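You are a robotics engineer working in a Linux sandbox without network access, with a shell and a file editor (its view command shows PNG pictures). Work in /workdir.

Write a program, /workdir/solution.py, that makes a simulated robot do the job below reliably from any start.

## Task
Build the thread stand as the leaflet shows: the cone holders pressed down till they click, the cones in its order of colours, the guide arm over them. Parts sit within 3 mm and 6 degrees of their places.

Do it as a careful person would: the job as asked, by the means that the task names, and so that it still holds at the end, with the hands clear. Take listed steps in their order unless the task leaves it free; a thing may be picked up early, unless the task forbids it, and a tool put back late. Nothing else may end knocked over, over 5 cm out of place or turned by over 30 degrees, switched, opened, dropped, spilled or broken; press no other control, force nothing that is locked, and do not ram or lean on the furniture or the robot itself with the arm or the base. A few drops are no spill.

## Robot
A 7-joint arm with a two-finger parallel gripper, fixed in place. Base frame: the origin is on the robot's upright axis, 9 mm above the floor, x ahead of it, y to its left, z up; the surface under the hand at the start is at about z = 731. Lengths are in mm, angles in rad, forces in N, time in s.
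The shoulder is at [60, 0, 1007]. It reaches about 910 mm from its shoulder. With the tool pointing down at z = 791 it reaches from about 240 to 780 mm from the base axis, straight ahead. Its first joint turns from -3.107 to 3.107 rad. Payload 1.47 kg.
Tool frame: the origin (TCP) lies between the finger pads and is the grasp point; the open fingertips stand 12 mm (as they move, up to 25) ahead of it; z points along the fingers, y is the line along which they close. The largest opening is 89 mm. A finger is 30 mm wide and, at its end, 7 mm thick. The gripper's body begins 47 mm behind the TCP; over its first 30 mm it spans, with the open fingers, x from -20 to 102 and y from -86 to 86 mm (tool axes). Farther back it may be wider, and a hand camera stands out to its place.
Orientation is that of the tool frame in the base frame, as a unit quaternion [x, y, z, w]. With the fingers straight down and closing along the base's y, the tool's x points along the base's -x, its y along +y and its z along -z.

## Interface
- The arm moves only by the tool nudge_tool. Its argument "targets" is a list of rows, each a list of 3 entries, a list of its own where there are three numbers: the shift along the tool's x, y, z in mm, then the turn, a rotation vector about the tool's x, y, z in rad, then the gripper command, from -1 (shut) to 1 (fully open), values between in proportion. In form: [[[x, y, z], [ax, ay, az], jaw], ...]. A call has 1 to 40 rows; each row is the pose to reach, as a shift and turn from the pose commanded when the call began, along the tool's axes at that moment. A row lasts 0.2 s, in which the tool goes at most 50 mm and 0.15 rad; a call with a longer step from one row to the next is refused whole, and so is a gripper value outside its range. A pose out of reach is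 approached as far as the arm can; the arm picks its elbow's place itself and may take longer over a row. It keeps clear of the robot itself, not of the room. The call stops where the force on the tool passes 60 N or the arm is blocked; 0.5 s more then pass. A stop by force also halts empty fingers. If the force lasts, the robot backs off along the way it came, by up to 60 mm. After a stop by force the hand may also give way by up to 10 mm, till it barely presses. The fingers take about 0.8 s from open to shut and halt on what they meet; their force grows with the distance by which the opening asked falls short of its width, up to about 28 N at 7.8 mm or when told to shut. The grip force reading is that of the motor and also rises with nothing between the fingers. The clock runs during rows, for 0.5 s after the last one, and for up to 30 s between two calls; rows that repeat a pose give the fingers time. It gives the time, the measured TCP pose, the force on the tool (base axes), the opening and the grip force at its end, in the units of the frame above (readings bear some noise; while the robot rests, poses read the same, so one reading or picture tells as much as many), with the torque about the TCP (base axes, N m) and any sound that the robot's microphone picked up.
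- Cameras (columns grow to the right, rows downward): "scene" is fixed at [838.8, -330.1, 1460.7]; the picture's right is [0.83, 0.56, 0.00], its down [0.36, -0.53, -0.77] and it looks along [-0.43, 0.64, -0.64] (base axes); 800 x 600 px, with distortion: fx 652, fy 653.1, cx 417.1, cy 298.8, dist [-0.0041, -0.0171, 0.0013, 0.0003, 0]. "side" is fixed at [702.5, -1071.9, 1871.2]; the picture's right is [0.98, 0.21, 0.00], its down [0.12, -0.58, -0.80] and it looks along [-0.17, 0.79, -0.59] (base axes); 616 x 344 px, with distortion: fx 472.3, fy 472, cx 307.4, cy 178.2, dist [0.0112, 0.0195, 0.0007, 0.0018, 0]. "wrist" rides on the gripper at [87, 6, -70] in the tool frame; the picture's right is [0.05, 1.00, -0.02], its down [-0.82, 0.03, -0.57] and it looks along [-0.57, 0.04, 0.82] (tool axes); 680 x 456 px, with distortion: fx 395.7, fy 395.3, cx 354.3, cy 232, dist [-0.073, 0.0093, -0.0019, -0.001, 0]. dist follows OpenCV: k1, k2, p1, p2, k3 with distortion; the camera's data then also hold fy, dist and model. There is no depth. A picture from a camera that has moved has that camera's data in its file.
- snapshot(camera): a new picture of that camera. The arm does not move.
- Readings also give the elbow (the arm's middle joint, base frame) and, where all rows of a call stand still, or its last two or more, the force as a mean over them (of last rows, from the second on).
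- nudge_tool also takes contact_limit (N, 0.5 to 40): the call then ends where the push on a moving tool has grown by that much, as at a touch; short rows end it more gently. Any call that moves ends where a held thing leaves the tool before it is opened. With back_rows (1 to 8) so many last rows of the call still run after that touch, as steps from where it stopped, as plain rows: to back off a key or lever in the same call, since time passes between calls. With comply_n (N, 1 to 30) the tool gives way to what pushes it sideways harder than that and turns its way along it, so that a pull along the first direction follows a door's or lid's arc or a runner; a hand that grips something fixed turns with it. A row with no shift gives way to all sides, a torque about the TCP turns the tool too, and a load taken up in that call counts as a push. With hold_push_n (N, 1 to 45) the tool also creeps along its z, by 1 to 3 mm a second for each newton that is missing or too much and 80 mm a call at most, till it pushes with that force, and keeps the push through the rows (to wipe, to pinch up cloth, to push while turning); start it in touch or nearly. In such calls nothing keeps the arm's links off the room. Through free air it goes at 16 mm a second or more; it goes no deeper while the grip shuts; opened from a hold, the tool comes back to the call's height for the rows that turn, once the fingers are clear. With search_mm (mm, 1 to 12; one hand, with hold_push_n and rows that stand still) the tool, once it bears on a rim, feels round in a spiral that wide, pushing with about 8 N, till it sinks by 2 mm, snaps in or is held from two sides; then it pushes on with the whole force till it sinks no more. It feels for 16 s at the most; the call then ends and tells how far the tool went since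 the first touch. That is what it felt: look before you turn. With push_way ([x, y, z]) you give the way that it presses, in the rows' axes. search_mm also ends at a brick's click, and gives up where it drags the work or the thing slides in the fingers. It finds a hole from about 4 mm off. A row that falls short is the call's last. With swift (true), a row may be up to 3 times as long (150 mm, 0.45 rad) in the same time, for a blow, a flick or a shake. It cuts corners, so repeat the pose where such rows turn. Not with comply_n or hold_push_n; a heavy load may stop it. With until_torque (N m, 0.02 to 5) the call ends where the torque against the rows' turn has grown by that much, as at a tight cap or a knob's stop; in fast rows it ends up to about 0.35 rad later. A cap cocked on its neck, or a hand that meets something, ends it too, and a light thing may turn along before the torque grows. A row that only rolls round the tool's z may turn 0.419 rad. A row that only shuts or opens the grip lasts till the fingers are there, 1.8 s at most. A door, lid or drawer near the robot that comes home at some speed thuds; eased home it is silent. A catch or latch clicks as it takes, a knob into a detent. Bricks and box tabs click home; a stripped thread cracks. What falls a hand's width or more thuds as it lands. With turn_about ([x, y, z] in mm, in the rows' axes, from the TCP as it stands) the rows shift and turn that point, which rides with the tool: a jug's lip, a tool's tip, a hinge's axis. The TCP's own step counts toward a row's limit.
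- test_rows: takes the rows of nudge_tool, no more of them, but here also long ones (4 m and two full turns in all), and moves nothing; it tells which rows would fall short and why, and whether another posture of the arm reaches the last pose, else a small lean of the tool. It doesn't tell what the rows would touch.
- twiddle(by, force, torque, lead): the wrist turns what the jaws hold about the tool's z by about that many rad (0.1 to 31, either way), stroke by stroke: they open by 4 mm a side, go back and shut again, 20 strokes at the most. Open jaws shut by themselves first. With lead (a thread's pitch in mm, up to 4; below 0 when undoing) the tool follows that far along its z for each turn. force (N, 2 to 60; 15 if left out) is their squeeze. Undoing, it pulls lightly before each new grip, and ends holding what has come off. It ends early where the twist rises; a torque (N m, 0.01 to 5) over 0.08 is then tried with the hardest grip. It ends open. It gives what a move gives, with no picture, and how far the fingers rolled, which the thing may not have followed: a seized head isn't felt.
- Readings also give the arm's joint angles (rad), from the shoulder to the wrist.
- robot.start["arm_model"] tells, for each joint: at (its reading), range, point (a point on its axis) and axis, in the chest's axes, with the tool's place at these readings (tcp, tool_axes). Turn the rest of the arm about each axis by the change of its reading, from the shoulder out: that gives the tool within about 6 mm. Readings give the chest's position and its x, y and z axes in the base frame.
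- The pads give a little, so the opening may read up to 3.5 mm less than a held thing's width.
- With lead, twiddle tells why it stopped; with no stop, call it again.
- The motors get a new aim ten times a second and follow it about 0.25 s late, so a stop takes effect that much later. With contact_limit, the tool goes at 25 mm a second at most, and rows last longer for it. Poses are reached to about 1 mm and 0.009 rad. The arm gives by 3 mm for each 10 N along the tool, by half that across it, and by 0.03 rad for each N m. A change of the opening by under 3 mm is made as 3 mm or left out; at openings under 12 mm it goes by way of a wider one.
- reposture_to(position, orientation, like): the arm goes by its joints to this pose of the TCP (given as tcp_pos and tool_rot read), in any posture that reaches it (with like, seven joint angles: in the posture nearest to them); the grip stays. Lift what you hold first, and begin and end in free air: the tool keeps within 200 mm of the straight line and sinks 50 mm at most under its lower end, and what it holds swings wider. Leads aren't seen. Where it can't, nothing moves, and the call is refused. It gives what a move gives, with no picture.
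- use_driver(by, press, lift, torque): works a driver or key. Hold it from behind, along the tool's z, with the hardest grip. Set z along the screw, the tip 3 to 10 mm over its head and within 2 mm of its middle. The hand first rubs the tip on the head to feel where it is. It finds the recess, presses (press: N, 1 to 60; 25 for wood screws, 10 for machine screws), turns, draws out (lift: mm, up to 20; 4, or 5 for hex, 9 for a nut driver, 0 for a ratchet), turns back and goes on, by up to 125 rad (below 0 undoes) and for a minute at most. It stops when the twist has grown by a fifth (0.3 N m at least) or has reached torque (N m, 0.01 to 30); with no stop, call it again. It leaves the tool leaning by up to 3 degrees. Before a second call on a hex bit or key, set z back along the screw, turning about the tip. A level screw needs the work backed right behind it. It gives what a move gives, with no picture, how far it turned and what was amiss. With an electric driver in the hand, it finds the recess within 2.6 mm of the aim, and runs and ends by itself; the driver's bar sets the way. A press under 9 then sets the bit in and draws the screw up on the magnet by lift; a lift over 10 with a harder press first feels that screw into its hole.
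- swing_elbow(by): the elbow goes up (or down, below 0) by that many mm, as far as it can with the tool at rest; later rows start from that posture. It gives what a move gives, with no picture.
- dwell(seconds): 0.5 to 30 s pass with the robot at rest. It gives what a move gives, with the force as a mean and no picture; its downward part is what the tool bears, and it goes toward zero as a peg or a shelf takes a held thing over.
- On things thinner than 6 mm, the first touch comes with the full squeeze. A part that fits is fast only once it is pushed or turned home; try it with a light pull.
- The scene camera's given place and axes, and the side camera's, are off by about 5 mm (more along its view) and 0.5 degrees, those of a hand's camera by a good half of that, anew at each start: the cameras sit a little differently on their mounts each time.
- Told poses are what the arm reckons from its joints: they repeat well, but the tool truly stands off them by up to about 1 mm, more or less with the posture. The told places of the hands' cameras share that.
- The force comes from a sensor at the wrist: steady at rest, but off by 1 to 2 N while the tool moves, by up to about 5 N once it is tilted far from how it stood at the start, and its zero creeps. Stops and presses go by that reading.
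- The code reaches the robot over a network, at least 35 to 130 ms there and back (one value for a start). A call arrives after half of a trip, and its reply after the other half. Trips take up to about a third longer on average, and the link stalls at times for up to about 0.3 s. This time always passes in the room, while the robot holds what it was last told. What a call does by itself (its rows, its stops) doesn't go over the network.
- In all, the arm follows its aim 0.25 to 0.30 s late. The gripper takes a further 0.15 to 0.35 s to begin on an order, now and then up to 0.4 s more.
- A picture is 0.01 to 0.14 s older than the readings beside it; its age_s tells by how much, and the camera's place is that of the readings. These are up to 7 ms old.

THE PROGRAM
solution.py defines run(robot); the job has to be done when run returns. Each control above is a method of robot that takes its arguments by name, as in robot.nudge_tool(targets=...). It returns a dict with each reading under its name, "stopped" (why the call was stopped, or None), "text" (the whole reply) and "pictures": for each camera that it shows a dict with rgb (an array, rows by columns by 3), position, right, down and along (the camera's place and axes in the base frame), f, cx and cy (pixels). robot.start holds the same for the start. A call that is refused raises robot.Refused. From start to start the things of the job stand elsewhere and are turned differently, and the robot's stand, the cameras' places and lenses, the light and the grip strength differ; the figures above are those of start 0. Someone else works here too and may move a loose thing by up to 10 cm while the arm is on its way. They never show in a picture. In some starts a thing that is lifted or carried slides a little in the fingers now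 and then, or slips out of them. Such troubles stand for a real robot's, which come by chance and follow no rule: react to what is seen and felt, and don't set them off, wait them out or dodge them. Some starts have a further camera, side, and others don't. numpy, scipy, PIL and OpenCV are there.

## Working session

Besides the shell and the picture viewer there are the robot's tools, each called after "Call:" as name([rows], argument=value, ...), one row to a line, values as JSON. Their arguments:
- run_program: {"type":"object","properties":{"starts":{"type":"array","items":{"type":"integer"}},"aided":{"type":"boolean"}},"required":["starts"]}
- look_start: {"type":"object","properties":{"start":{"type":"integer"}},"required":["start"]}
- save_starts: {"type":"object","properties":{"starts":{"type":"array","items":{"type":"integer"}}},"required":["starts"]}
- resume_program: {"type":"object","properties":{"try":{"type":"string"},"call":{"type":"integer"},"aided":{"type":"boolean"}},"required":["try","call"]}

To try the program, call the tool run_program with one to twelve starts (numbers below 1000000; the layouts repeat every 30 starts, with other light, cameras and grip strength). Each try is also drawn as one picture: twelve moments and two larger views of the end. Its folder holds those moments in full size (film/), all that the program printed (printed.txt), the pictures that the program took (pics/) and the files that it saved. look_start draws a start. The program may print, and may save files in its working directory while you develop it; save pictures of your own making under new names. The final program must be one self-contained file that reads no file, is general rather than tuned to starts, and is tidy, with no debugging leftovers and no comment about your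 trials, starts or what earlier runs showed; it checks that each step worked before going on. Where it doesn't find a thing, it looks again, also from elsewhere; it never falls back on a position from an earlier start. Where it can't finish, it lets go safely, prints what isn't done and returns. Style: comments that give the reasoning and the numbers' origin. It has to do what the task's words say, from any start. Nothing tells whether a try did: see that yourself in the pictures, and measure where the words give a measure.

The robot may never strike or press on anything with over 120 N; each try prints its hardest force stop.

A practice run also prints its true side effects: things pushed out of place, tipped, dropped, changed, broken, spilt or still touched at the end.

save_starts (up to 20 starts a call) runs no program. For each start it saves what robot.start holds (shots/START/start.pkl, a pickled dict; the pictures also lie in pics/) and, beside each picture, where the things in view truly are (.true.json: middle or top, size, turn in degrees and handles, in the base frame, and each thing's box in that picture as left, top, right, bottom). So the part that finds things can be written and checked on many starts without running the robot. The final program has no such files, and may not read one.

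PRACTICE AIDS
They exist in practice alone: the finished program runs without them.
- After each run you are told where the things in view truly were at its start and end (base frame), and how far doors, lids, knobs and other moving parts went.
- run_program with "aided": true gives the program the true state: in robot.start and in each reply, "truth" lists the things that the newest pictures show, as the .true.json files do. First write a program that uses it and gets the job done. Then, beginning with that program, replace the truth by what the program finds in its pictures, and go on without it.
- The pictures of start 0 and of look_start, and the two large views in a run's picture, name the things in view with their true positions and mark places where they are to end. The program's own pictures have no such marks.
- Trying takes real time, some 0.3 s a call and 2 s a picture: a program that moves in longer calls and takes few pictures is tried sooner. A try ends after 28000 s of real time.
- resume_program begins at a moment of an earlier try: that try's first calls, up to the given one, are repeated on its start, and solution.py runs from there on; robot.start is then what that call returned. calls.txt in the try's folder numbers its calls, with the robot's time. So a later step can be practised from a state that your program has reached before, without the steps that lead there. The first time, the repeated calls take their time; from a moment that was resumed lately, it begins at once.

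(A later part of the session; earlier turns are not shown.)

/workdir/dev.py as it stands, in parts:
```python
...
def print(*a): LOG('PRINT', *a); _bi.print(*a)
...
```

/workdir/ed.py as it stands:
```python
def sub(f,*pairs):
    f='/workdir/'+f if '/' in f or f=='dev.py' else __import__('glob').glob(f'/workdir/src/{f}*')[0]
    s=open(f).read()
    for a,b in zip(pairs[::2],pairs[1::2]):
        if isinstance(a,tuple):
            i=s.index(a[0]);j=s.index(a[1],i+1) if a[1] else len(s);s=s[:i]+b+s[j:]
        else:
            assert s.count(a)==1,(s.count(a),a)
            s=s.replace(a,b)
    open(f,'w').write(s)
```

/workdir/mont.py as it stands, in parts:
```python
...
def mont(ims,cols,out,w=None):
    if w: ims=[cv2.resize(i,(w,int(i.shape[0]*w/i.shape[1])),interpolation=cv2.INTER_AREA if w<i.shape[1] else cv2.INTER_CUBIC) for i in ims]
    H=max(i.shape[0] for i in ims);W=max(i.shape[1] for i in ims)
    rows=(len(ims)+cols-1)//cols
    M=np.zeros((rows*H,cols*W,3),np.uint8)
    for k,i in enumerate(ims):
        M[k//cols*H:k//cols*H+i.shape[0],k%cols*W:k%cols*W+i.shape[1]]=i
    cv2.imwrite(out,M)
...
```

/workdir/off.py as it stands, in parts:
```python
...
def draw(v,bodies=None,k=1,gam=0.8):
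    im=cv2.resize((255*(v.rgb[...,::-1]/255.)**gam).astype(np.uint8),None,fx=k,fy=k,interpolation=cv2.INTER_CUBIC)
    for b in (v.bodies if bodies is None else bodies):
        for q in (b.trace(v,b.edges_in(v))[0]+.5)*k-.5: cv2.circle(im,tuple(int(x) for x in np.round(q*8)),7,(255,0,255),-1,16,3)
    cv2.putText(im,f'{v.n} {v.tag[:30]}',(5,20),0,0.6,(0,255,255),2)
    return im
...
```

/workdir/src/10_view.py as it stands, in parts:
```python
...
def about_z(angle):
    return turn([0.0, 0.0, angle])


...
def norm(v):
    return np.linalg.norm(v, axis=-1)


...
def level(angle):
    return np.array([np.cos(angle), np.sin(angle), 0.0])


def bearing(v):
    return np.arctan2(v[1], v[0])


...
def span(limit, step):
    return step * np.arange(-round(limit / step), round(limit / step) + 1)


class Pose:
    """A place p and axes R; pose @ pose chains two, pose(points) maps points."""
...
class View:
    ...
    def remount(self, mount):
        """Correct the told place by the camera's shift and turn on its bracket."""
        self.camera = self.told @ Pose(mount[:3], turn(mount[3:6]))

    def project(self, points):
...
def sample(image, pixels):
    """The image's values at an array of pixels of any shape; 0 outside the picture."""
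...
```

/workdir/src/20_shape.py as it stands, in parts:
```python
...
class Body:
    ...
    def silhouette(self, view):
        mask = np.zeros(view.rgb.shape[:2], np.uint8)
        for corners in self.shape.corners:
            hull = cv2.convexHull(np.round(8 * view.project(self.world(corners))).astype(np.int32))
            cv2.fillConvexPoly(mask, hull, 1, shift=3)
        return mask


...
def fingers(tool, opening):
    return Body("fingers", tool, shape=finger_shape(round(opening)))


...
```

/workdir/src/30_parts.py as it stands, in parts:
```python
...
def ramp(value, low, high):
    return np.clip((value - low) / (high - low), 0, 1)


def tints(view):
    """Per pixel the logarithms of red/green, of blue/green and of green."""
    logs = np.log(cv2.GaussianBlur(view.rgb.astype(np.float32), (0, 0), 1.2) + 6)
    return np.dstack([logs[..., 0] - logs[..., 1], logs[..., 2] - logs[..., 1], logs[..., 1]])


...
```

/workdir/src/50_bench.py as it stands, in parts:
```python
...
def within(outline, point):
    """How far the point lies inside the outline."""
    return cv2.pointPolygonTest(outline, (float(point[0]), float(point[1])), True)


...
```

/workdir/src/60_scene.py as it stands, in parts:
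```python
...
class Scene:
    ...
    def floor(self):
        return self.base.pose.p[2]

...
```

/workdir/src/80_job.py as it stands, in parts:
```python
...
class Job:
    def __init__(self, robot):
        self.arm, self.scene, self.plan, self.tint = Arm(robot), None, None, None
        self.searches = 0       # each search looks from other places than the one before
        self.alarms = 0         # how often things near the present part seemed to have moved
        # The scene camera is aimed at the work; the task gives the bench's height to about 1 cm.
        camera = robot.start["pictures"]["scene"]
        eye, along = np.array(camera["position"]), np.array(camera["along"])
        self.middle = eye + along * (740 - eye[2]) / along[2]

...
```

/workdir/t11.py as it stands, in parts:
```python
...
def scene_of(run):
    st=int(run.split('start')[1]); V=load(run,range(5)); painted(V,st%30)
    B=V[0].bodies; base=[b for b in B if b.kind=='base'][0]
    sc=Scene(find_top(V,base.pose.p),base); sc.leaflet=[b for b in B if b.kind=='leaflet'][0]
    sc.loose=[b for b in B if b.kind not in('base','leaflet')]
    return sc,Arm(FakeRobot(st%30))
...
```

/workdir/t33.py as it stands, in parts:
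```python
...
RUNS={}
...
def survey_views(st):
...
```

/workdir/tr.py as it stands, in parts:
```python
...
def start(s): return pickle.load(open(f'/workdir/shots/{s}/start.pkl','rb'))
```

View /workdir/v/a.png

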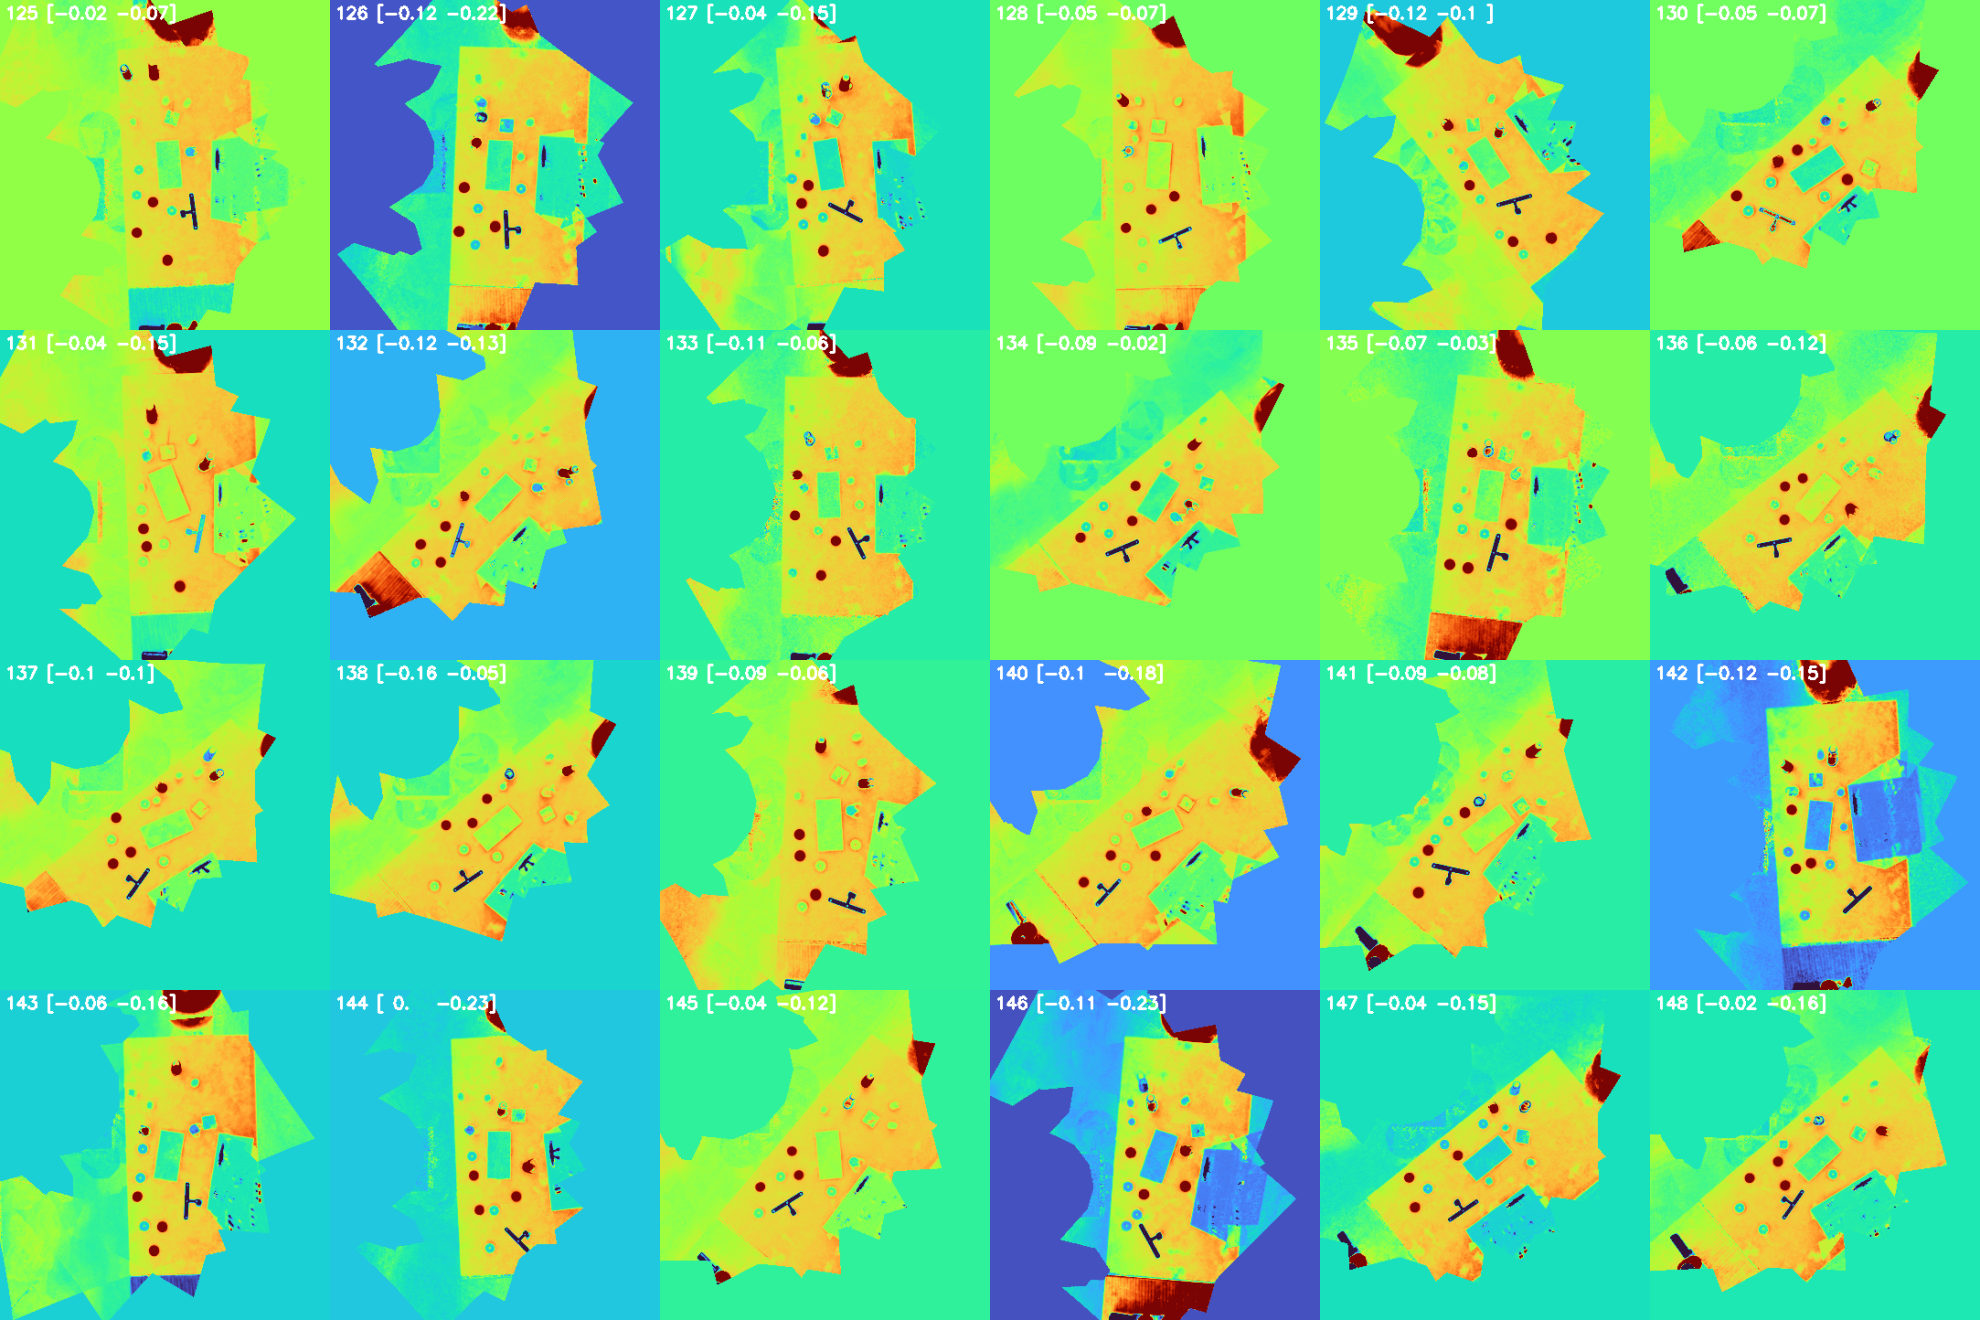

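```bash
cd /workdir; cat > t34.py <<'E'
from t33 import *
def find_top2(views, middle):
    offsets = span(950, 5)
    points = middle + np.dstack([*np.meshgrid(offsets, offsets), np.zeros((len(offsets),) * 2)])
    slopes, looks = 0, 0
    for view in views:
        pixels = view.project(points)
        free = sample(1 - cv2.dilate(fingers(view.tool, view.opening).silhouette(view), np.ones((9, 9))), pixels)
        free = cv2.erode(free, np.ones((5, 5)))[..., None]
        plan = sample(tints(view), pixels) * np.float32([4, 4, 1])
        slopes, looks = slopes + free * np.array(np.gradient(plan, axis=(1, 0))), looks + free
    slopes = slopes / np.maximum(looks, 1)

    def strength(heading, distances, along):
        places = distances[:, None, None] * level(heading) + along[:, None] * level(heading + np.pi / 2)
        across = np.tensordot(level(heading)[:2], slopes, 1).astype(np.float32)
        steps = cv2.blur(sample(across, (places[..., :2] - offsets[0]) / 5), (25, 1))
        return np.minimum(norm(steps) / 0.04, 1).mean(axis=1)

    distances = np.arange(80, 560, 2.5)
    profiles = {h: strength(h, distances, span(600, 5)) for h in bearing(-middle) + span(0.8, 0.008)}
    heading = max(profiles, key=lambda h: profiles[h].max())
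    near = distances[profiles[heading].argmax()]
    out=[heading,near,profiles[heading].max()]
    d = np.arange(350, 940, 2.5)
    for side in (1,-1):
        p=strength(heading+side*np.pi/2,d,-side*(near-np.arange(0,500,5))); out+=[d[p.argmax()],p.max(),p[abs(d-d[p.argmax()])>30].max()]
    d = np.arange(500, 900, 2.5)-near
    p=strength(heading+np.pi,d,span(600,5)); out+=[d[p.argmax()]+near,p.max()]
    return np.array(out)
for st in sorted(RUNS):
    V=survey_views(st); c=start(st%30)['pictures']['scene'];m=c['position']+c['along']*(740-c['position'][2])/c['along'][2]
    for v in V: v.remount(np.zeros(6))
    t=time.time(); o=find_top2(V,m); print(st,o,'L',o[3]+o[6],'dh %.2f'%(o[0]-bearing(-m)),'%.1fs'%(time.time()-t))
E
python3 t34.py | sed 's/  */ /g'
```

```text
1 [ -2.41 230. 1. 727.5 1. 0.76 547.5 1. 1. 720. 0.69] L 1275.0 dh -0.14 0.6s
2 [ -2.42 352.5 1. 590. 1. 0.83 705. 1. 1. 722.5 0.68] L 1295.0 dh 0.22 0.8s
3 [ 3.06 417.5 1. 625. 1. 0.54 687.5 0.83 0.75 725. 0.51] L 1312.5 dh -0.03 0.6s
4 [ 3.11 272.5 1. 377.5 0.7 0.7 630. 1. 1. 715. 0.6 ] L 1007.5 dh 0.24 0.6s
5 [ 3.09 127.5 0.98 587.5 0.89 0.7 710. 0.98 0.7 562.5 0.51] L 1297.5 dh 0.28 0.6s
6 [ -3.1 272.5 1. 632.5 1. 0.7 357.5 0.87 0.84 707.5 0.93] L 990.0 dh -0.09 0.7s
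7 [ 3.06 245. 1. 555. 1. 0.84 742.5 1. 1. 720. 0.76] L 1297.5 dh 0.13 0.6s
9 [ 2.46 282.5 1. 662.5 1. 0.74 517.5 0.79 0.61 502.5 0.54] L 1180.0 dh -0.30 0.5s
10 [ -2.33 310. 1. 645. 0.84 0.57 377.5 0.82 0.63 530. 0.45] L 1022.5 dh -0.06 0.5s
11 [ 3.1 232.5 1. 462.5 0.57 0.57 612.5 0.75 0.59 500. 0.52] L 1075.0 dh 0.01 0.5s
12 [ -2.33 167.5 1. 690. 0.9 0.81 597.5 1. 1. 717.5 0.81] L 1287.5 dh 0.10 0.5s
13 [ 3.15 170. 1. 637.5 1. 0.77 637.5 1. 1. 717.5 0.8 ] L 1275.0 dh 0.04 0.5s
14 [ -2.27 182.5 1. 677.5 0.92 0.65 627.5 0.85 0.71 517.5 0.55] L 1305.0 dh -0.01 0.5s
15 [ 3.25 235. 1. 592.5 1. 0.76 695. 1. 1. 712.5 0.85] L 1287.5 dh 0.16 0.5s
16 [ -2.24 277.5 1. 627.5 1. 0.84 645. 1. 1. 705. 0.92] L 1272.5 dh 0.07 0.5s
17 [ -2.26 212.5 1. 625. 0.82 0.68 350. 0.91 0.79 500. 0.47] L 975.0 dh 0.13 0.5s
18 [ -2.29 257.5 1. 707.5 0.75 0.75 590. 0.72 0.6 500. 0.49] L 1297.5 dh 0.02 0.5s
19 [ -3.08 237.5 1. 352.5 0.75 0.74 387.5 0.89 0.76 500. 0.51] L 740.0 dh -0.14 0.5s
20 [ -2.25 382.5 1. 622.5 1. 0.88 670. 1. 1. 727.5 0.74] L 1292.5 dh 0.21 0.5s
21 [ -2.45 147.5 1. 760. 0.83 0.81 540. 1. 1. 610. 0.63] L 1300.0 dh 0.07 0.5s
22 [ -3.2 230. 0.96 785. 1. 0.87 502.5 1. 1. 720. 0.95] L 1287.5 dh -0.26 0.5s
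23 [ -3.17 200. 0.96 620. 0.79 0.78 392.5 0.91 0.7 575. 0.65] L 1012.5 dh -0.50 0.5s
24 [ -3.19 350. 1. 680. 1. 0.69 607.5 0.86 0.76 717.5 0.54] L 1287.5 dh -0.13 0.5s
25 [ -2.44 290. 1. 392.5 0.74 0.72 662.5 0.87 0.8 500. 0.47] L 1055.0 dh 0.13 0.5s
26 [ 3.22 192.5 1. 375. 0.77 0.68 567.5 1. 0.99 717.5 0.58] L 942.5 dh 0.16 0.5s
27 [ -2.26 137.5 1. 702.5 1. 0.81 580. 1. 1. 715. 0.67] L 1282.5 dh 0.00 0.5s
28 [ -2.29 282.5 1. 740. 0.88 0.82 552.5 1. 1. 602.5 0.7 ] L 1292.5 dh 0.03 0.5s
29 [ -2.27 245. 1. 725. 0.75 0.74 562.5 1. 0.75 600. 0.48] L 1287.5 dh -0.01 0.5s
36 [ -3.1 267.5 1. 635. 1. 0.7 655. 0.96 0.92 710. 0.76] L 1290.0 dh -0.09 0.5s
39 [ 2.47 282.5 1. 652.5 1. 0.76 630. 1. 1. 707.5 0.68] L 1282.5 dh -0.30 0.5s
41 [ 3.1 237.5 1. 682.5 0.68 0.57 615. 0.82 0.68 500. 0.56] L 1297.5 dh 0.01 0.5s
50 [ -2.25 382.5 1. 457.5 0.82 0.78 682.5 0.96 0.73 512.5 0.53] L 1140.0 dh 0.21 0.5s
65 [ 3.09 137.5 0.98 592.5 1. 0.83 700. 1. 1. 572.5 0.6 ] L 1292.5 dh 0.27 0.5s
79 [ -3.08 235. 1. 707.5 1. 0.75 587.5 0.91 0.89 712.5 0.59] L 1295.0 dh -0.14 0.5s
89 [ -2.27 245. 1. 720. 1. 0.78 560. 1. 1. 705. 0.86] L 1280.0 dh 0.00 0.5s
100 [ -2.34 307.5 1. 655. 0.84 0.59 380. 0.84 0.66 500. 0.47] L 1035.0 dh -0.07 0.5s
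120 [ -2.31 185. 1. 732.5 0.81 0.78 557.5 1. 0.76 570. 0.59] L 1290.0 dh -0.01 0.5s
121 [ -2.41 230. 1. 557.5 0.82 0.79 362.5 0.8 0.67 517.5 0.47] L 920.0 dh -0.14 0.5s
122 [ -2.42 347.5 1. 590. 1. 0.76 702.5 1. 0.98 727.5 0.87] L 1292.5 dh 0.22 0.5s
123 [ 3.05 425. 1. 625. 1. 0.58 667.5 1. 1. 720. 0.78] L 1292.5 dh -0.04 0.6s
124 [ 3.11 272.5 1. 650. 1. 0.83 627.5 1. 1. 710. 0.84] L 1277.5 dh 0.24 0.6s
125 [ 3.09 132.5 1. 590. 1. 0.88 697.5 1. 1. 710. 0.8 ] L 1287.5 dh 0.28 0.5s
126 [ -3.11 267.5 1. 635. 1. 0.6 652.5 1. 0.96 720. 0.82] L 1287.5 dh -0.10 0.5s
127 [ 3.05 250. 1. 560. 1. 0.84 732.5 1. 1. 577.5 0.59] L 1292.5 dh 0.12 0.5s
128 [ 3.13 252.5 1. 655. 0.91 0.71 635. 1. 1. 715. 0.8 ] L 1290.0 dh 0.13 0.5s
129 [ 2.47 285. 1. 652.5 1. 0.71 505. 0.93 0.76 570. 0.54] L 1157.5 dh -0.30 0.5s
130 [ -2.34 305. 1. 655. 0.85 0.58 382.5 0.87 0.69 500. 0.41] L 1037.5 dh -0.07 0.5s
131 [ 3.11 235. 1. 670. 1. 0.89 617.5 0.99 0.55 567.5 0.52] L 1287.5 dh 0.02 0.5s
132 [ -2.33 167.5 1. 485. 0.78 0.72 602.5 0.84 0.83 507.5 0.47] L 1087.5 dh 0.10 0.5s
133 [ 3.15 175. 1. 642.5 1. 0.76 637.5 1. 1. 600. 0.59] L 1280.0 dh 0.04 0.5s
134 [ -2.27 187.5 1. 675. 0.79 0.72 617.5 0.69 0.66 575. 0.57] L 1292.5 dh -0.01 0.5s
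135 [ 3.25 245. 1. 582.5 1. 0.66 682.5 1. 1. 700. 0.89] L 1265.0 dh 0.16 0.5s
136 [ -2.24 277.5 1. 640. 0.88 0.67 645. 1. 0.79 502.5 0.52] L 1285.0 dh 0.06 0.5s
137 [ -2.26 212.5 1. 362.5 0.7 0.67 350. 0.84 0.65 507.5 0.49] L 712.5 dh 0.13 0.5s
138 [ -2.29 260. 1. 355. 0.85 0.71 585. 0.7 0.6 517.5 0.51] L 940.0 dh 0.02 0.6s
139 [ -3.08 237.5 1. 705. 0.83 0.71 580. 1. 0.89 500. 0.53] L 1285.0 dh -0.14 0.6s
140 [ -2.25 377.5 1. 630. 1. 0.87 675. 1. 0.95 735. 0.68] L 1305.0 dh 0.21 0.6s
141 [ -2.45 150. 1. 350. 0.82 0.74 537.5 1. 0.93 575. 0.5 ] L 887.5 dh 0.07 0.7s
142 [ -3.22 222.5 1. 787.5 1. 0.89 507.5 1. 1. 720. 0.91] L 1295.0 dh -0.28 0.6s
143 [ -3.18 202.5 1. 617.5 1. 0.73 687.5 0.86 0.85 697.5 0.85] L 1305.0 dh -0.50 0.6s
144 [ -3.19 350. 1. 687.5 0.74 0.67 427.5 0.78 0.68 502.5 0.54] L 1115.0 dh -0.14 0.7s
145 [ -2.44 290. 1. 625. 0.82 0.7 657.5 0.93 0.78 532.5 0.45] L 1282.5 dh 0.13 0.7s
146 [ 3.22 185. 0.97 717.5 1. 0.92 562.5 1. 1. 705. 0.8 ] L 1280.0 dh 0.17 0.6s
147 [ -2.25 135. 1. 697.5 0.93 0.68 590. 0.99 0.71 570. 0.6 ] L 1287.5 dh 0.01 0.6s
148 [ -2.28 285. 1. 727.5 0.9 0.68 550. 1. 1. 557.5 0.55] L 1277.5 dh 0.04 0.5s
```

```bash
cd /workdir; python3 - <<'E'
from ed import sub
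sub('50',('def find_top(','def within('),
'''def find_top(views, middle):
    """The outline of the bench top, a rectangle of about 1290 by 715 mm. It is found by its long
    straight edges, since in the light's sheen its tint fades to that of the floor."""
    offsets = span(950, 5)
    points = middle + np.dstack([*np.meshgrid(offsets, offsets), np.zeros((len(offsets),) * 2)])
    slopes, looks = 0, 0
    for view in views:
        pixels = view.project(points)
        free = sample(1 - fingers(view.tool, view.opening).silhouette(view), pixels)
        free = cv2.erode(free, np.ones((9, 9)))[..., None]
        plan = sample(tints(view), pixels) * np.float32([4, 4, 1])
        slopes, looks = slopes + free * np.array(np.gradient(plan, axis=(1, 0))), looks + free
    slopes = slopes / np.maximum(looks, 1)

    def strength(heading, distances, along):
        """How clearly lines across this heading show. The marbling cancels out over 200 mm."""
        places = (distances[:, None, None] * level(heading)
                  + along[:, None] * level(heading + np.pi / 2))
        across = np.tensordot(level(heading)[:2], slopes, 1).astype(np.float32)
        steps = cv2.blur(sample(across, (places[..., :2] - offsets[0]) / 5), (41, 1))
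        return np.tanh(norm(steps) / 0.07).mean(axis=1)

    distances, shifts = np.arange(60, 600, 2.5), span(250, 2.5)
    fronts = {h: strength(h, distances, span(600, 5)) for h in bearing(-middle) + span(0.9, 0.008)}
    heading = max(fronts, key=lambda h: fronts[h].max())
    front = distances[fronts[heading].argmax()]
    ends = sum(strength(heading + np.pi / 2, shifts + end, np.arange(0, 500, 5) - front)
               for end in (-645, 645))
    outline = Pose(middle, about_z(heading)) @ Pose([front, shifts[ends.argmax()], 0])
    corners = outline([[0, -645, 0], [0, 645, 0], [-715, 645, 0], [-715, -645, 0]])
    return corners[:, :2].astype(np.float32)


''')
sub('60','''        # The top's tint fades towards its corners, so parts are sought in the rectangle round it.
        self.bounds = cv2.boxPoints(cv2.minAreaRect(top))
''','','return within(self.bounds, point) > -10','return within(self.top, point) > -5','within(self.bounds, p) > 25','within(self.top, p) > 25')
sub('30','''"white": white, "bench": 1 - ramp(off, 0.035, 0.07),''','''"white": white,''')
E
grep -n '"bench"\|bounds' src/*.py; cat > t35.py <<'E'
from t33 import *
ims=[]
for st in sorted(RUNS):
    V=survey_views(st); c=start(st%30)['pictures']['scene'];m=c['position']+c['along']*(740-c['position'][2])/c['along'][2]
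    for v in V: v.remount(np.zeros(6))
    top=find_top(V,m)
    x,y=np.meshgrid(span(900,9),span(900,9)); pts=m+np.dstack([x,y,0*x]); S=[]
    for v in V:
        px=v.project(pts); free=1-fingers(v.tool,v.opening).silhouette(v)
        t=sample(v.rgb[...,::-1].astype(np.float32),px); t[sample(free,px)<1]=np.nan; S.append(t)
    im=np.clip(1.3*np.nan_to_num(np.nanmedian(S,axis=0)),0,255).astype(np.uint8)
    cv2.polylines(im,[np.round((top-m[:2]+900)/9).astype(np.int32)],True,(255,0,255),1); cv2.putText(im,str(st),(3,14),0,.5,(0,255,255),1); ims.append(im)
mont(ims,10,'v/a.png',200)
E
python3 t35.py 2>&1 | grep -v "Warn\|nanmed"
```

```text
(no output)
```

View /workdir/v/a.png

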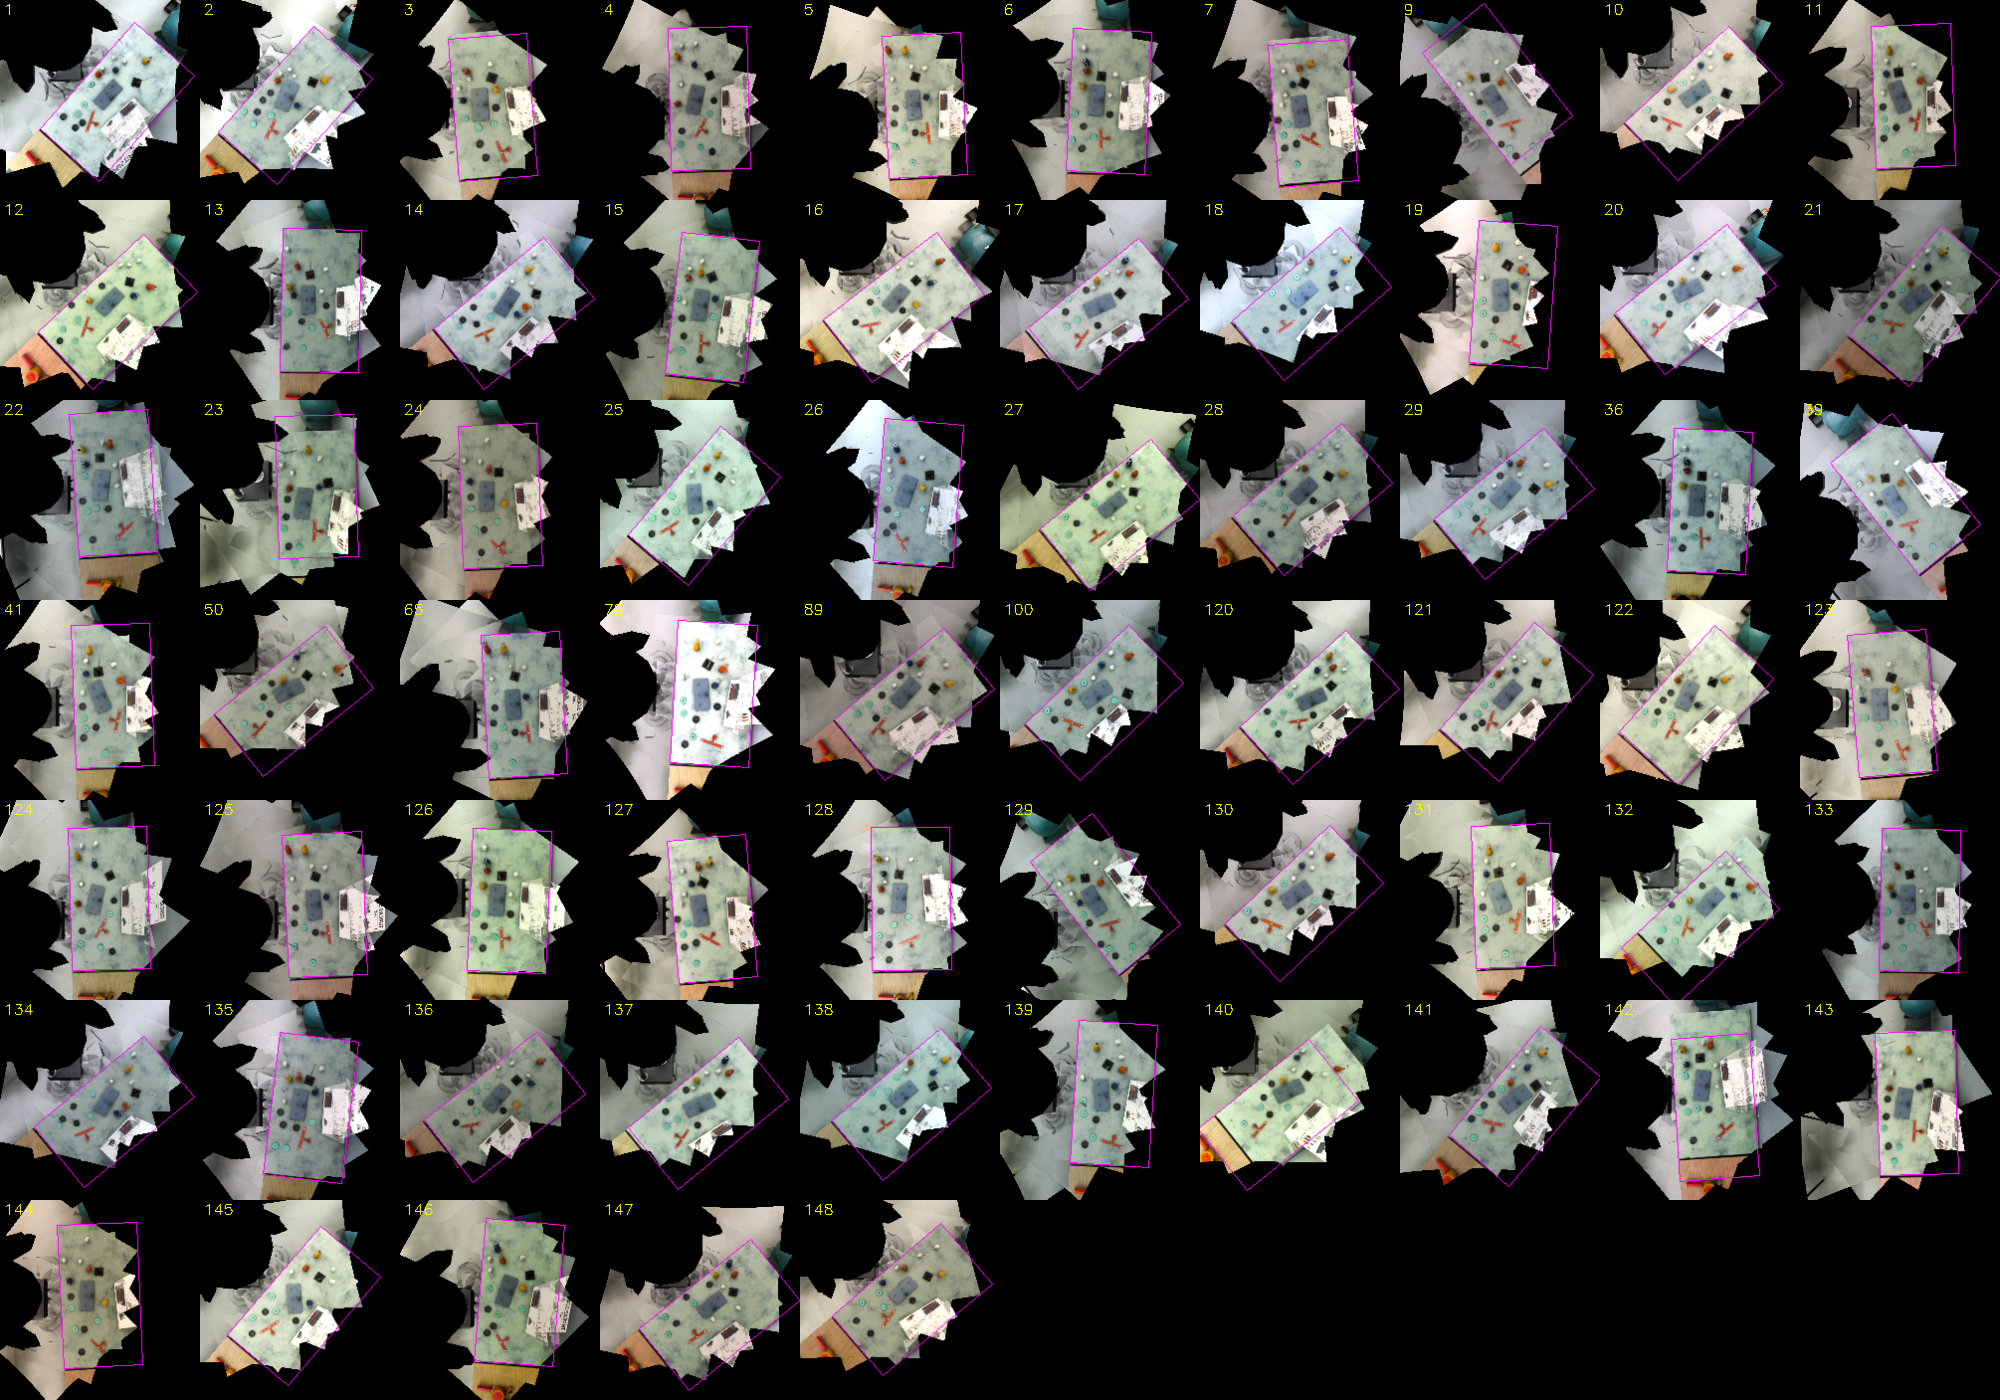

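```bash
cd /workdir; python3 - <<'E'
from ed import sub
sub('50','def find_top(views, middle):','def find_top(views, middle, tint):',
('    slopes, looks = 0, 0','    def strength('),
'''    slopes, likeness, looks = 0, 0, 0
    for view in views:
        pixels = view.project(points)
        free = sample(1 - fingers(view.tool, view.opening).silhouette(view), pixels)
        free, plan = cv2.erode(free, np.ones((9, 9))), sample(tints(view), pixels)
        slopes += free[..., None] * np.array(np.gradient(plan * [4, 4, 1], axis=(1, 0)))
        likeness += free * (1 - 2 * ramp(norm(plan[..., :2] - tint), 0.05, 0.12))
        looks += free
    slopes, likeness = slopes / np.maximum(looks, 1)[..., None], likeness / np.maximum(looks, 1)

    def lines(plan, heading, distances, along):
        """The plan's values on lines across this heading, one line to a row."""
        places = (distances[:, None, None] * level(heading)
                  + along[:, None] * level(heading + np.pi / 2))
        return sample(plan.astype(np.float32), (places[..., :2] - offsets[0]) / 5)

''',
('    def strength(','    distances, shifts'),
'''    def strength(heading, *where):
        """How clearly these lines show as edges. The marbling cancels out over 200 mm."""
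        steps = lines(np.tensordot(level(heading)[:2], slopes, 1), heading, *where)
        return np.tanh(norm(cv2.blur(steps, (41, 1))) / 0.07).mean(axis=1)

''',
'distances, shifts = np.arange(60, 600, 2.5), span(250, 2.5)','distances, shifts = np.arange(60, 600, 2.5), span(250, 5)',
('    ends = sum(','    outline ='),
'''    crosswise = (heading + np.pi / 2, span(250 + 645, 5), np.arange(100, 600, 5) - front)
    edges = maximum_filter1d(strength(*crosswise), 5)
    tinted = np.cumsum(lines(likeness, *crosswise).mean(axis=1)) / 15
    ends = (edges + tinted)[-len(shifts):] + (edges - tinted)[:len(shifts)]
''')
sub('80','find_top(views, self.middle)','find_top(views, self.middle, self.tint)')
E
sed -i 's/top=find_top(V,m)/top=find_top(V,m,bench_tint(V,m))/' t35.py; sed -i 's/find_top(V,base.pose.p)/find_top(V,base.pose.p,bench_tint(V,base.pose.p))/' t11.py
python3 t35.py 2>&1 | grep -v "Warn\|nanmed"
```

```text
(no output)
```

View /workdir/v/a.png

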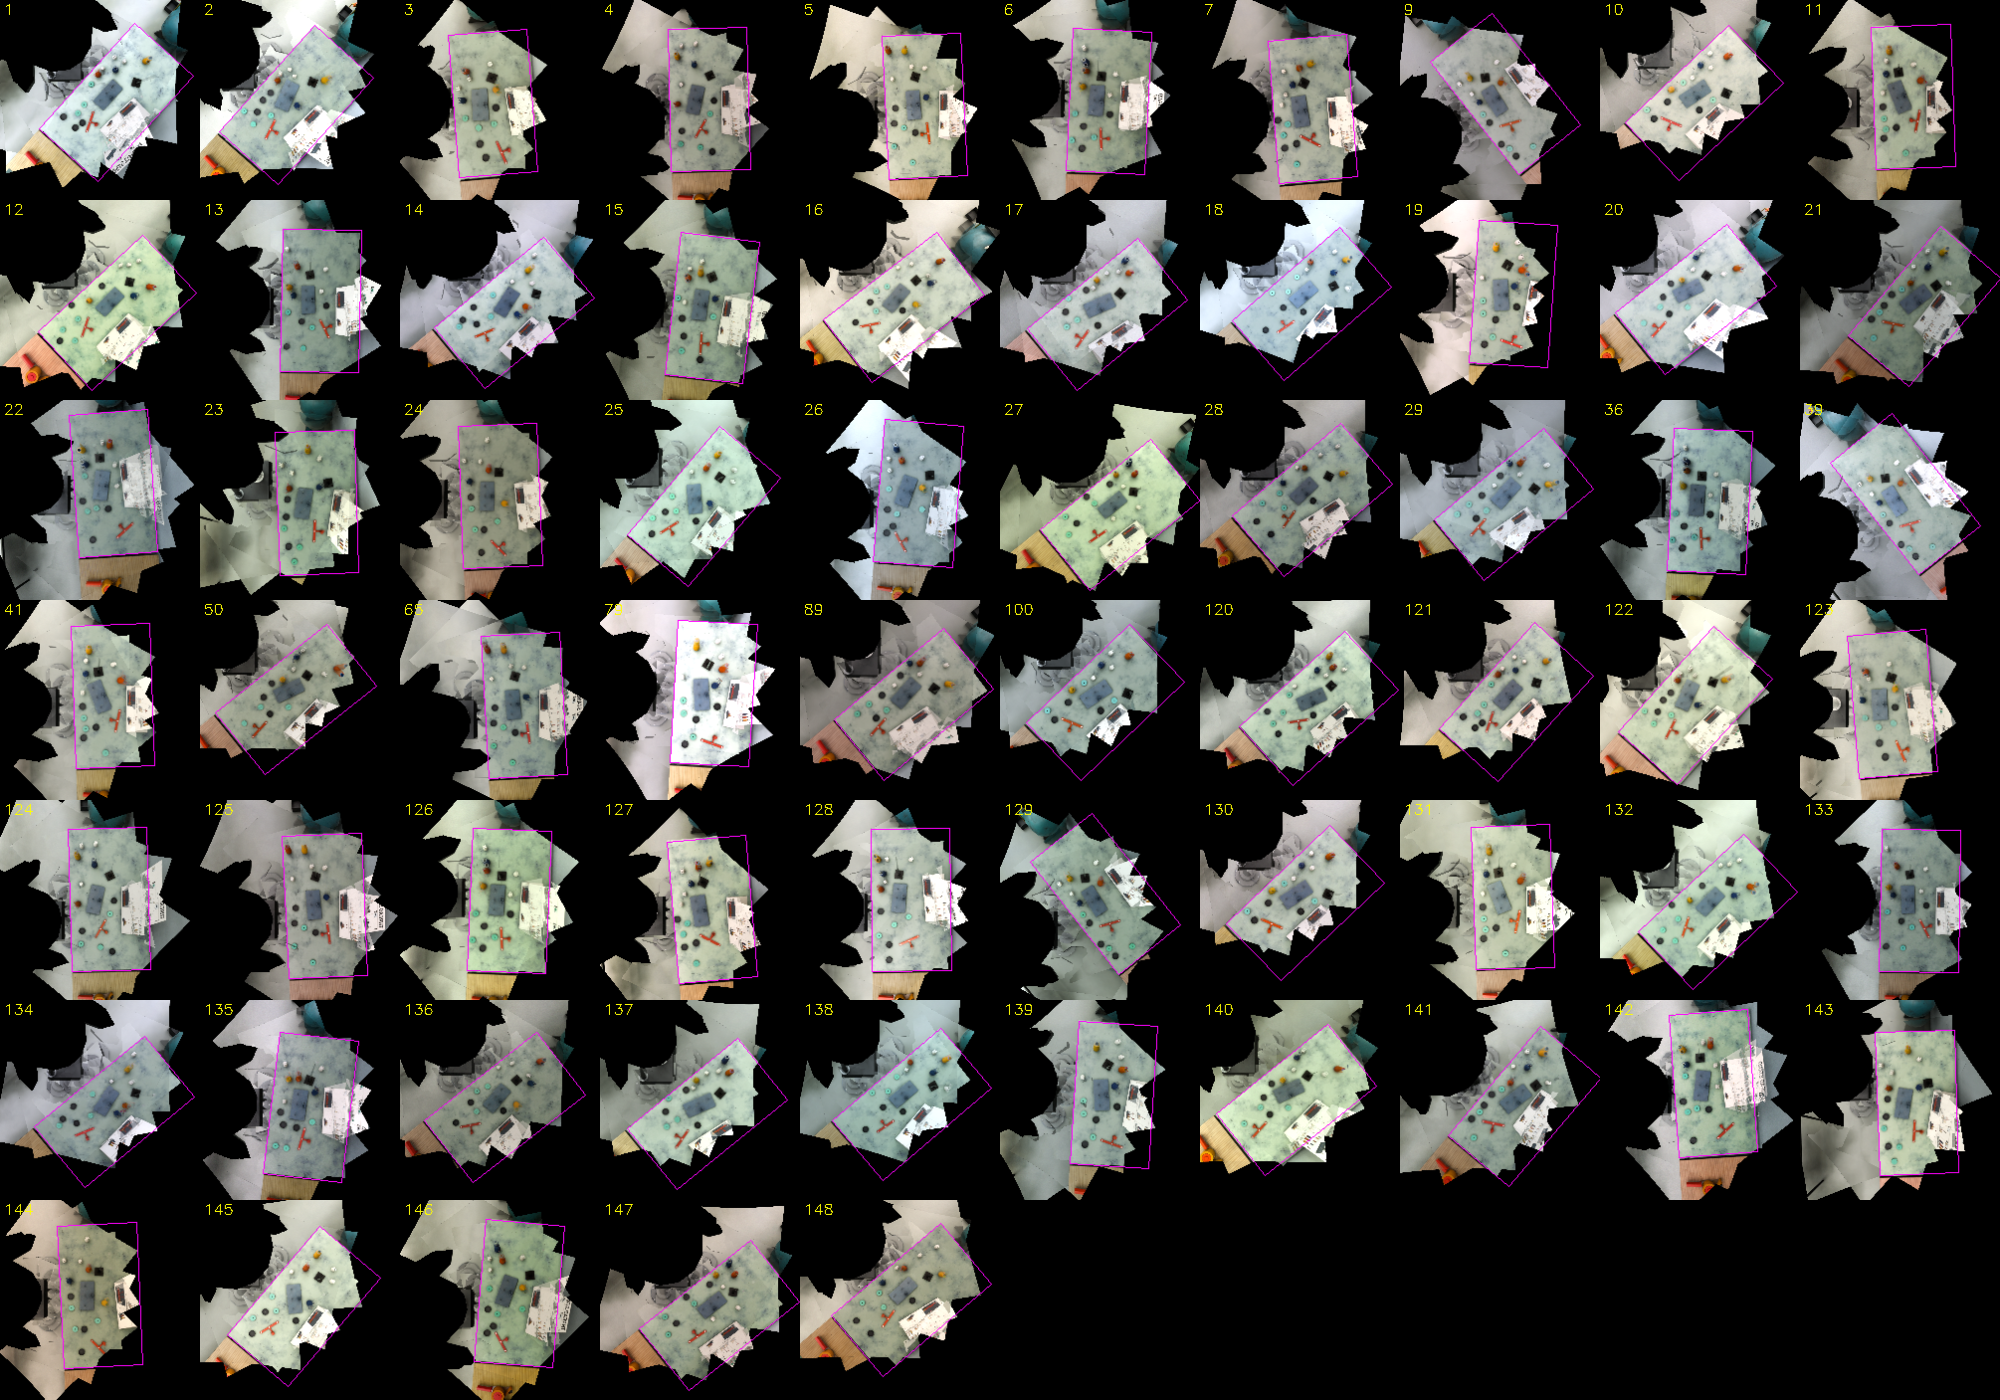

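```bash
cd /workdir; cat > t36.py <<'E'
from t33 import *
ims=[]
for st in (142,146,126,144,139,145):
    V=survey_views(st); v=V[1]
    ims.append(draw(v,[])); ims.append(np.dstack([v.paint[k].astype(np.float32)*255 for k in('slate','teal','white')]).astype(np.uint8))
mont(ims,4,'v/a.png',480)
E
python3 t36.py; sed -n '/^def gather/,/^def ways_of/p' src/50_bench.py;  sed -n '/^def find_anew/,/^def /p' src/50_bench.py
```

```text
def gather(views, model, wanted, others=()):
    """The places where several pictures agree on such a part: [(score, body)], the best first."""
    groups = []
    for score, body in sorted((hit for view in views
                               for hit in spot(view, model, yaws_of(model.kind), wanted, others)),
                              key=lambda hit: -hit[0]):
        group = next((g for g in groups if norm(g[1].middle() - body.middle()) < 20), None)
        if group is None:
            groups.append([[score], body])
        else:
            group[0].append(score)
    return sorted(((scores[0] + 0.1 * sum(s - 0.6 for s in scores[1:3] if s > 0.6), body)
                   for scores, body in groups), key=lambda hit: -hit[0])


def find_leaflet(views, near, yaw, coarse=True):
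    """The leaflet, sought round this place and yaw as a page brighter than all beside it."""
    # Closing takes the print off the page.
    lights = [cv2.morphologyEx(np.log(cv2.GaussianBlur(v.rgb[..., 0].astype(np.float32), (0, 0), 1.5)
                                      + 6), cv2.MORPH_CLOSE, np.ones((15, 15))) for v in views]
    half = PAGE_WIDTH / 2
    border = Shape().frame(-half, half, 0, PAGE_HEIGHT, 0, 9).edges
    inward = np.cross(UP, border[:, 3:])
    for reach, step, spin in [(260, 20, 0.8)] * coarse + [(30, 5, 0.15)]:
        places = near + lattice(span(reach, step), span(reach, step), [0])
        yaws = yaw + span(spin, step / 200)
        score, seen = np.zeros((2, len(yaws), len(places)))
        for i, (view, light) in itertools.product(range(len(yaws)), zip(views, lights)):
            R = about_z(yaws[i]) @ turn([PAGE_SLOPE, 0, 0])
            on, off = (view.project((border[:, :3] + side * step * inward) @ R.T + places[:, None])
                       for side in (0.8, -0.8))
            valid = view.inside(on) & view.inside(off)
            score[i] += (valid * np.tanh((sample(light, on) - sample(light, off)) / 0.2)).sum(1)
            seen[i] += valid.sum(1)
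        score /= seen + 20
        i, j = np.unravel_index(score.argmax(), score.shape)
        yaw, near = yaws[i], places[j]
    if score.max() < 0.3:
        return None
    return Body("leaflet", Pose(near, about_z(yaw) @ turn([PAGE_SLOPE, 0, 0])))


def read_leaflet(view, leaflet):
    """The cones' colours in step 5, from left to right with the socket behind; None if unclear."""
    # Step 5 is the first panel of the page's second row; these are its cones' middles, in mm.
    cones = np.array([[-178.0, 149, 0], [-155, 146, 0], [-132, 142, 0]])

    def colours(places, half):
        patch = lattice(span(half, half / 3), span(1.5 * half, half / 3), [0])
        pixels = view.project(leaflet.world(places[..., None, :] + patch))
        return np.median(sample(view.rgb, pixels), axis=-2)

    # Each of the inks is darker than the paper in one channel, which shows where they truly are.
    inks = colours(cones + lattice(span(9, 1.5), span(9, 1.5), [0])[:, None], 4)
    inks = inks[inks.min(axis=2).max(axis=1).argmin()] / np.maximum(colours(cones[1], 40), 1)
    navy = inks[:, 0].argmin()
    rust, gold = sorted({0, 1, 2} - {navy}, key=lambda i: inks[i, 1] / max(inks[i, 0], 0.01))
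    warmth = inks[:, 0] - inks[:, 2]
    LOG("INKS", inks.ravel())
    if warmth[navy] > 0.06 or min(warmth[[rust, gold]]) < 0.12 or inks[gold, 1] < inks[rust, 1] + 0.07:
        return None
    return [{gold: "gold", rust: "rust", navy: "navy"}[i] for i in range(3)]


def find_standing_mast(views, model, reach, others):
    """The mast upright within this reach of the model, on a plate or on the bench."""
    shifts = lattice(span(reach, 2), span(reach, 2), [0])
    for other in others:
        if other.kind in ("rest", "base"):
            plate = other.scale * (REST_FLOOR if other.kind == "rest" else PLATE_TOP)
            shifts[other.distance(model.pose.p + shifts + 3 * UP) < 0, 2] = plate
        else:
            shifts = shifts[other.distance(model.pose.p + shifts + 40 * UP) > 0]
    views = [v for v in views if v.inside(v.project(model.middle()))]
    if not views:
        return None
    # It mirrors the bench, so only its edges show it.
    trials = scan(model, views, [about_z(a) for a in span(0.65, 0.26)], shifts, keep=6)
    mast = best_of([refine(b, views, [2, 2, 0, 0, 0, 0.2, 0], others) for b in trials], views, others)
    LOG("STANDING", mast.pose.p, mast.pose.p - model.pose.p, np.degrees(mast.pose.yaw), support(mast, views, others))
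    return mast


def swung_to_foot(mast, view):
    """The held mast, swung till its foot ends where the socket's dark hole begins to show."""
    across, steps = view.tool.R[:, 1], span(8, 0.25)
    points = mast.pose.p + lattice(MAST_HALF * mast.scale + steps, span(4, 1)) @ [np.cross(UP, across),
                                                                           across]
    light = sample(view.tone, view.project(points)).reshape(len(steps), -1).mean(axis=1)
    fall = light[:-6] - light[6:]
    LOG("FOOT", steps[3:-3][fall.argmax()], fall.max())
    if fall.max() < 0.6:
        return mast
    swing = steps[3:-3][fall.argmax()] / norm(mast.pose.p - grip_point(mast))
    return mast.moved(mast.pose.turned(turn(swing * across), grip_point(mast)))


def swung_by_taper(mast, view):
    """The mast that is held crosswise, swung till its sides taper as the picture shows."""
    point, across, square = grip_point(mast), view.tool.R[:, 1], (-MAST_HALF, MAST_HALF) * 2
    bar = Body("mast", Pose(point, mast.pose.R), mast.scale, Shape().box(*square, -110, 80, 100))
    seen = refine(bar, [view], [4, 1, 0, 0.01, 0.25, 0.02, 0], reaches=(8, 5, 3, 2, 2),
                  axes=np.column_stack([np.cross(across, UP), across, UP]))
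    swing = turn_of(seen.pose.R @ bar.pose.R.T) @ across
    LOG("TAPER", np.degrees(swing), seen.pose.p - point, support(seen, [view]))
    # This is good to 2 degrees, and the fingers mostly keep it better than that.
    return mast.moved(mast.pose.turned(turn(swing * across * (abs(swing) > 0.05)), point))


def track_top(view, mast, others):
    """The mast in its socket, which lets it lean by a degree."""
    turns = [turn([a, b, 0]) for a, b in lattice(span(0.03, 0.005), span(0.03, 0.005))]
    others = in_the_way(mast, [view], others)
    trials = scan(mast, [view], turns, np.zeros((1, 3)), others, keep=8)
    return best_of([refine(b, [view], [0.5, 0.5, 0.5, 0.02, 0.02, 0.05, 0], others) for b in trials],
                   [view], others)


def ways_of_lying(model):
def find_anew(views, model, wanted, others):
    """A part that was moved or fell, however it lies; None if the pictures don't show it."""
    floor, hits = model.pose.p[2], []
    # It may lie on top of anything, so only what could pass for it is left out of the search.
    alike = [o for o in others if PAINT.get(o.kind, "white") == PAINT[model.kind]]
    for lying, view in itertools.product(ways_of_lying(model), views):
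        yaws = yaws_of("guide" if np.sin(lying.pose.tilt) > 0.1 else model.kind)
        hits += [(score, body, view) for score, body in spot(view, lying, yaws, wanted, alike)[:3]]
    hits.sort(key=lambda hit: -hit[0])
    best, merit = None, 0.43
    # Lying level is the likelier, so a propped fit has to be clearly the better one.
    for fit, count, handicap in ((fit_level, 10, 0.0), (fit_propped, 5, 0.06)):
        for _, body, view in hits[:count] if merit < 0.72 else ():
            showing = [view] + [v for v in views
                                if v is not view and v.inside(v.project(body.middle()))]
            near = in_the_way(body, showing, others)
            body = fit(body, showing, near)
            LOG("   anew", fit.__name__, _, body.middle(), body.pose.tilt, support(body, showing, near), at_rest(body, floor, others))
            # An upright dish shows all the edges of an upturned one, and its inner rim too.
            score = (support(body, showing, near) - handicap
                     - 0.2 * (body.shape is SHAPES["upturned dish"]))
            if score > merit and at_rest(body, floor, others):
                best, merit = body, score
    # A cushion's two faces are alike.
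    return turned_over(best) if best and best.kind == "cushion" and best.pose.tilt > 1.6 else best


def long_edges(view, wanted, floor, others):
```

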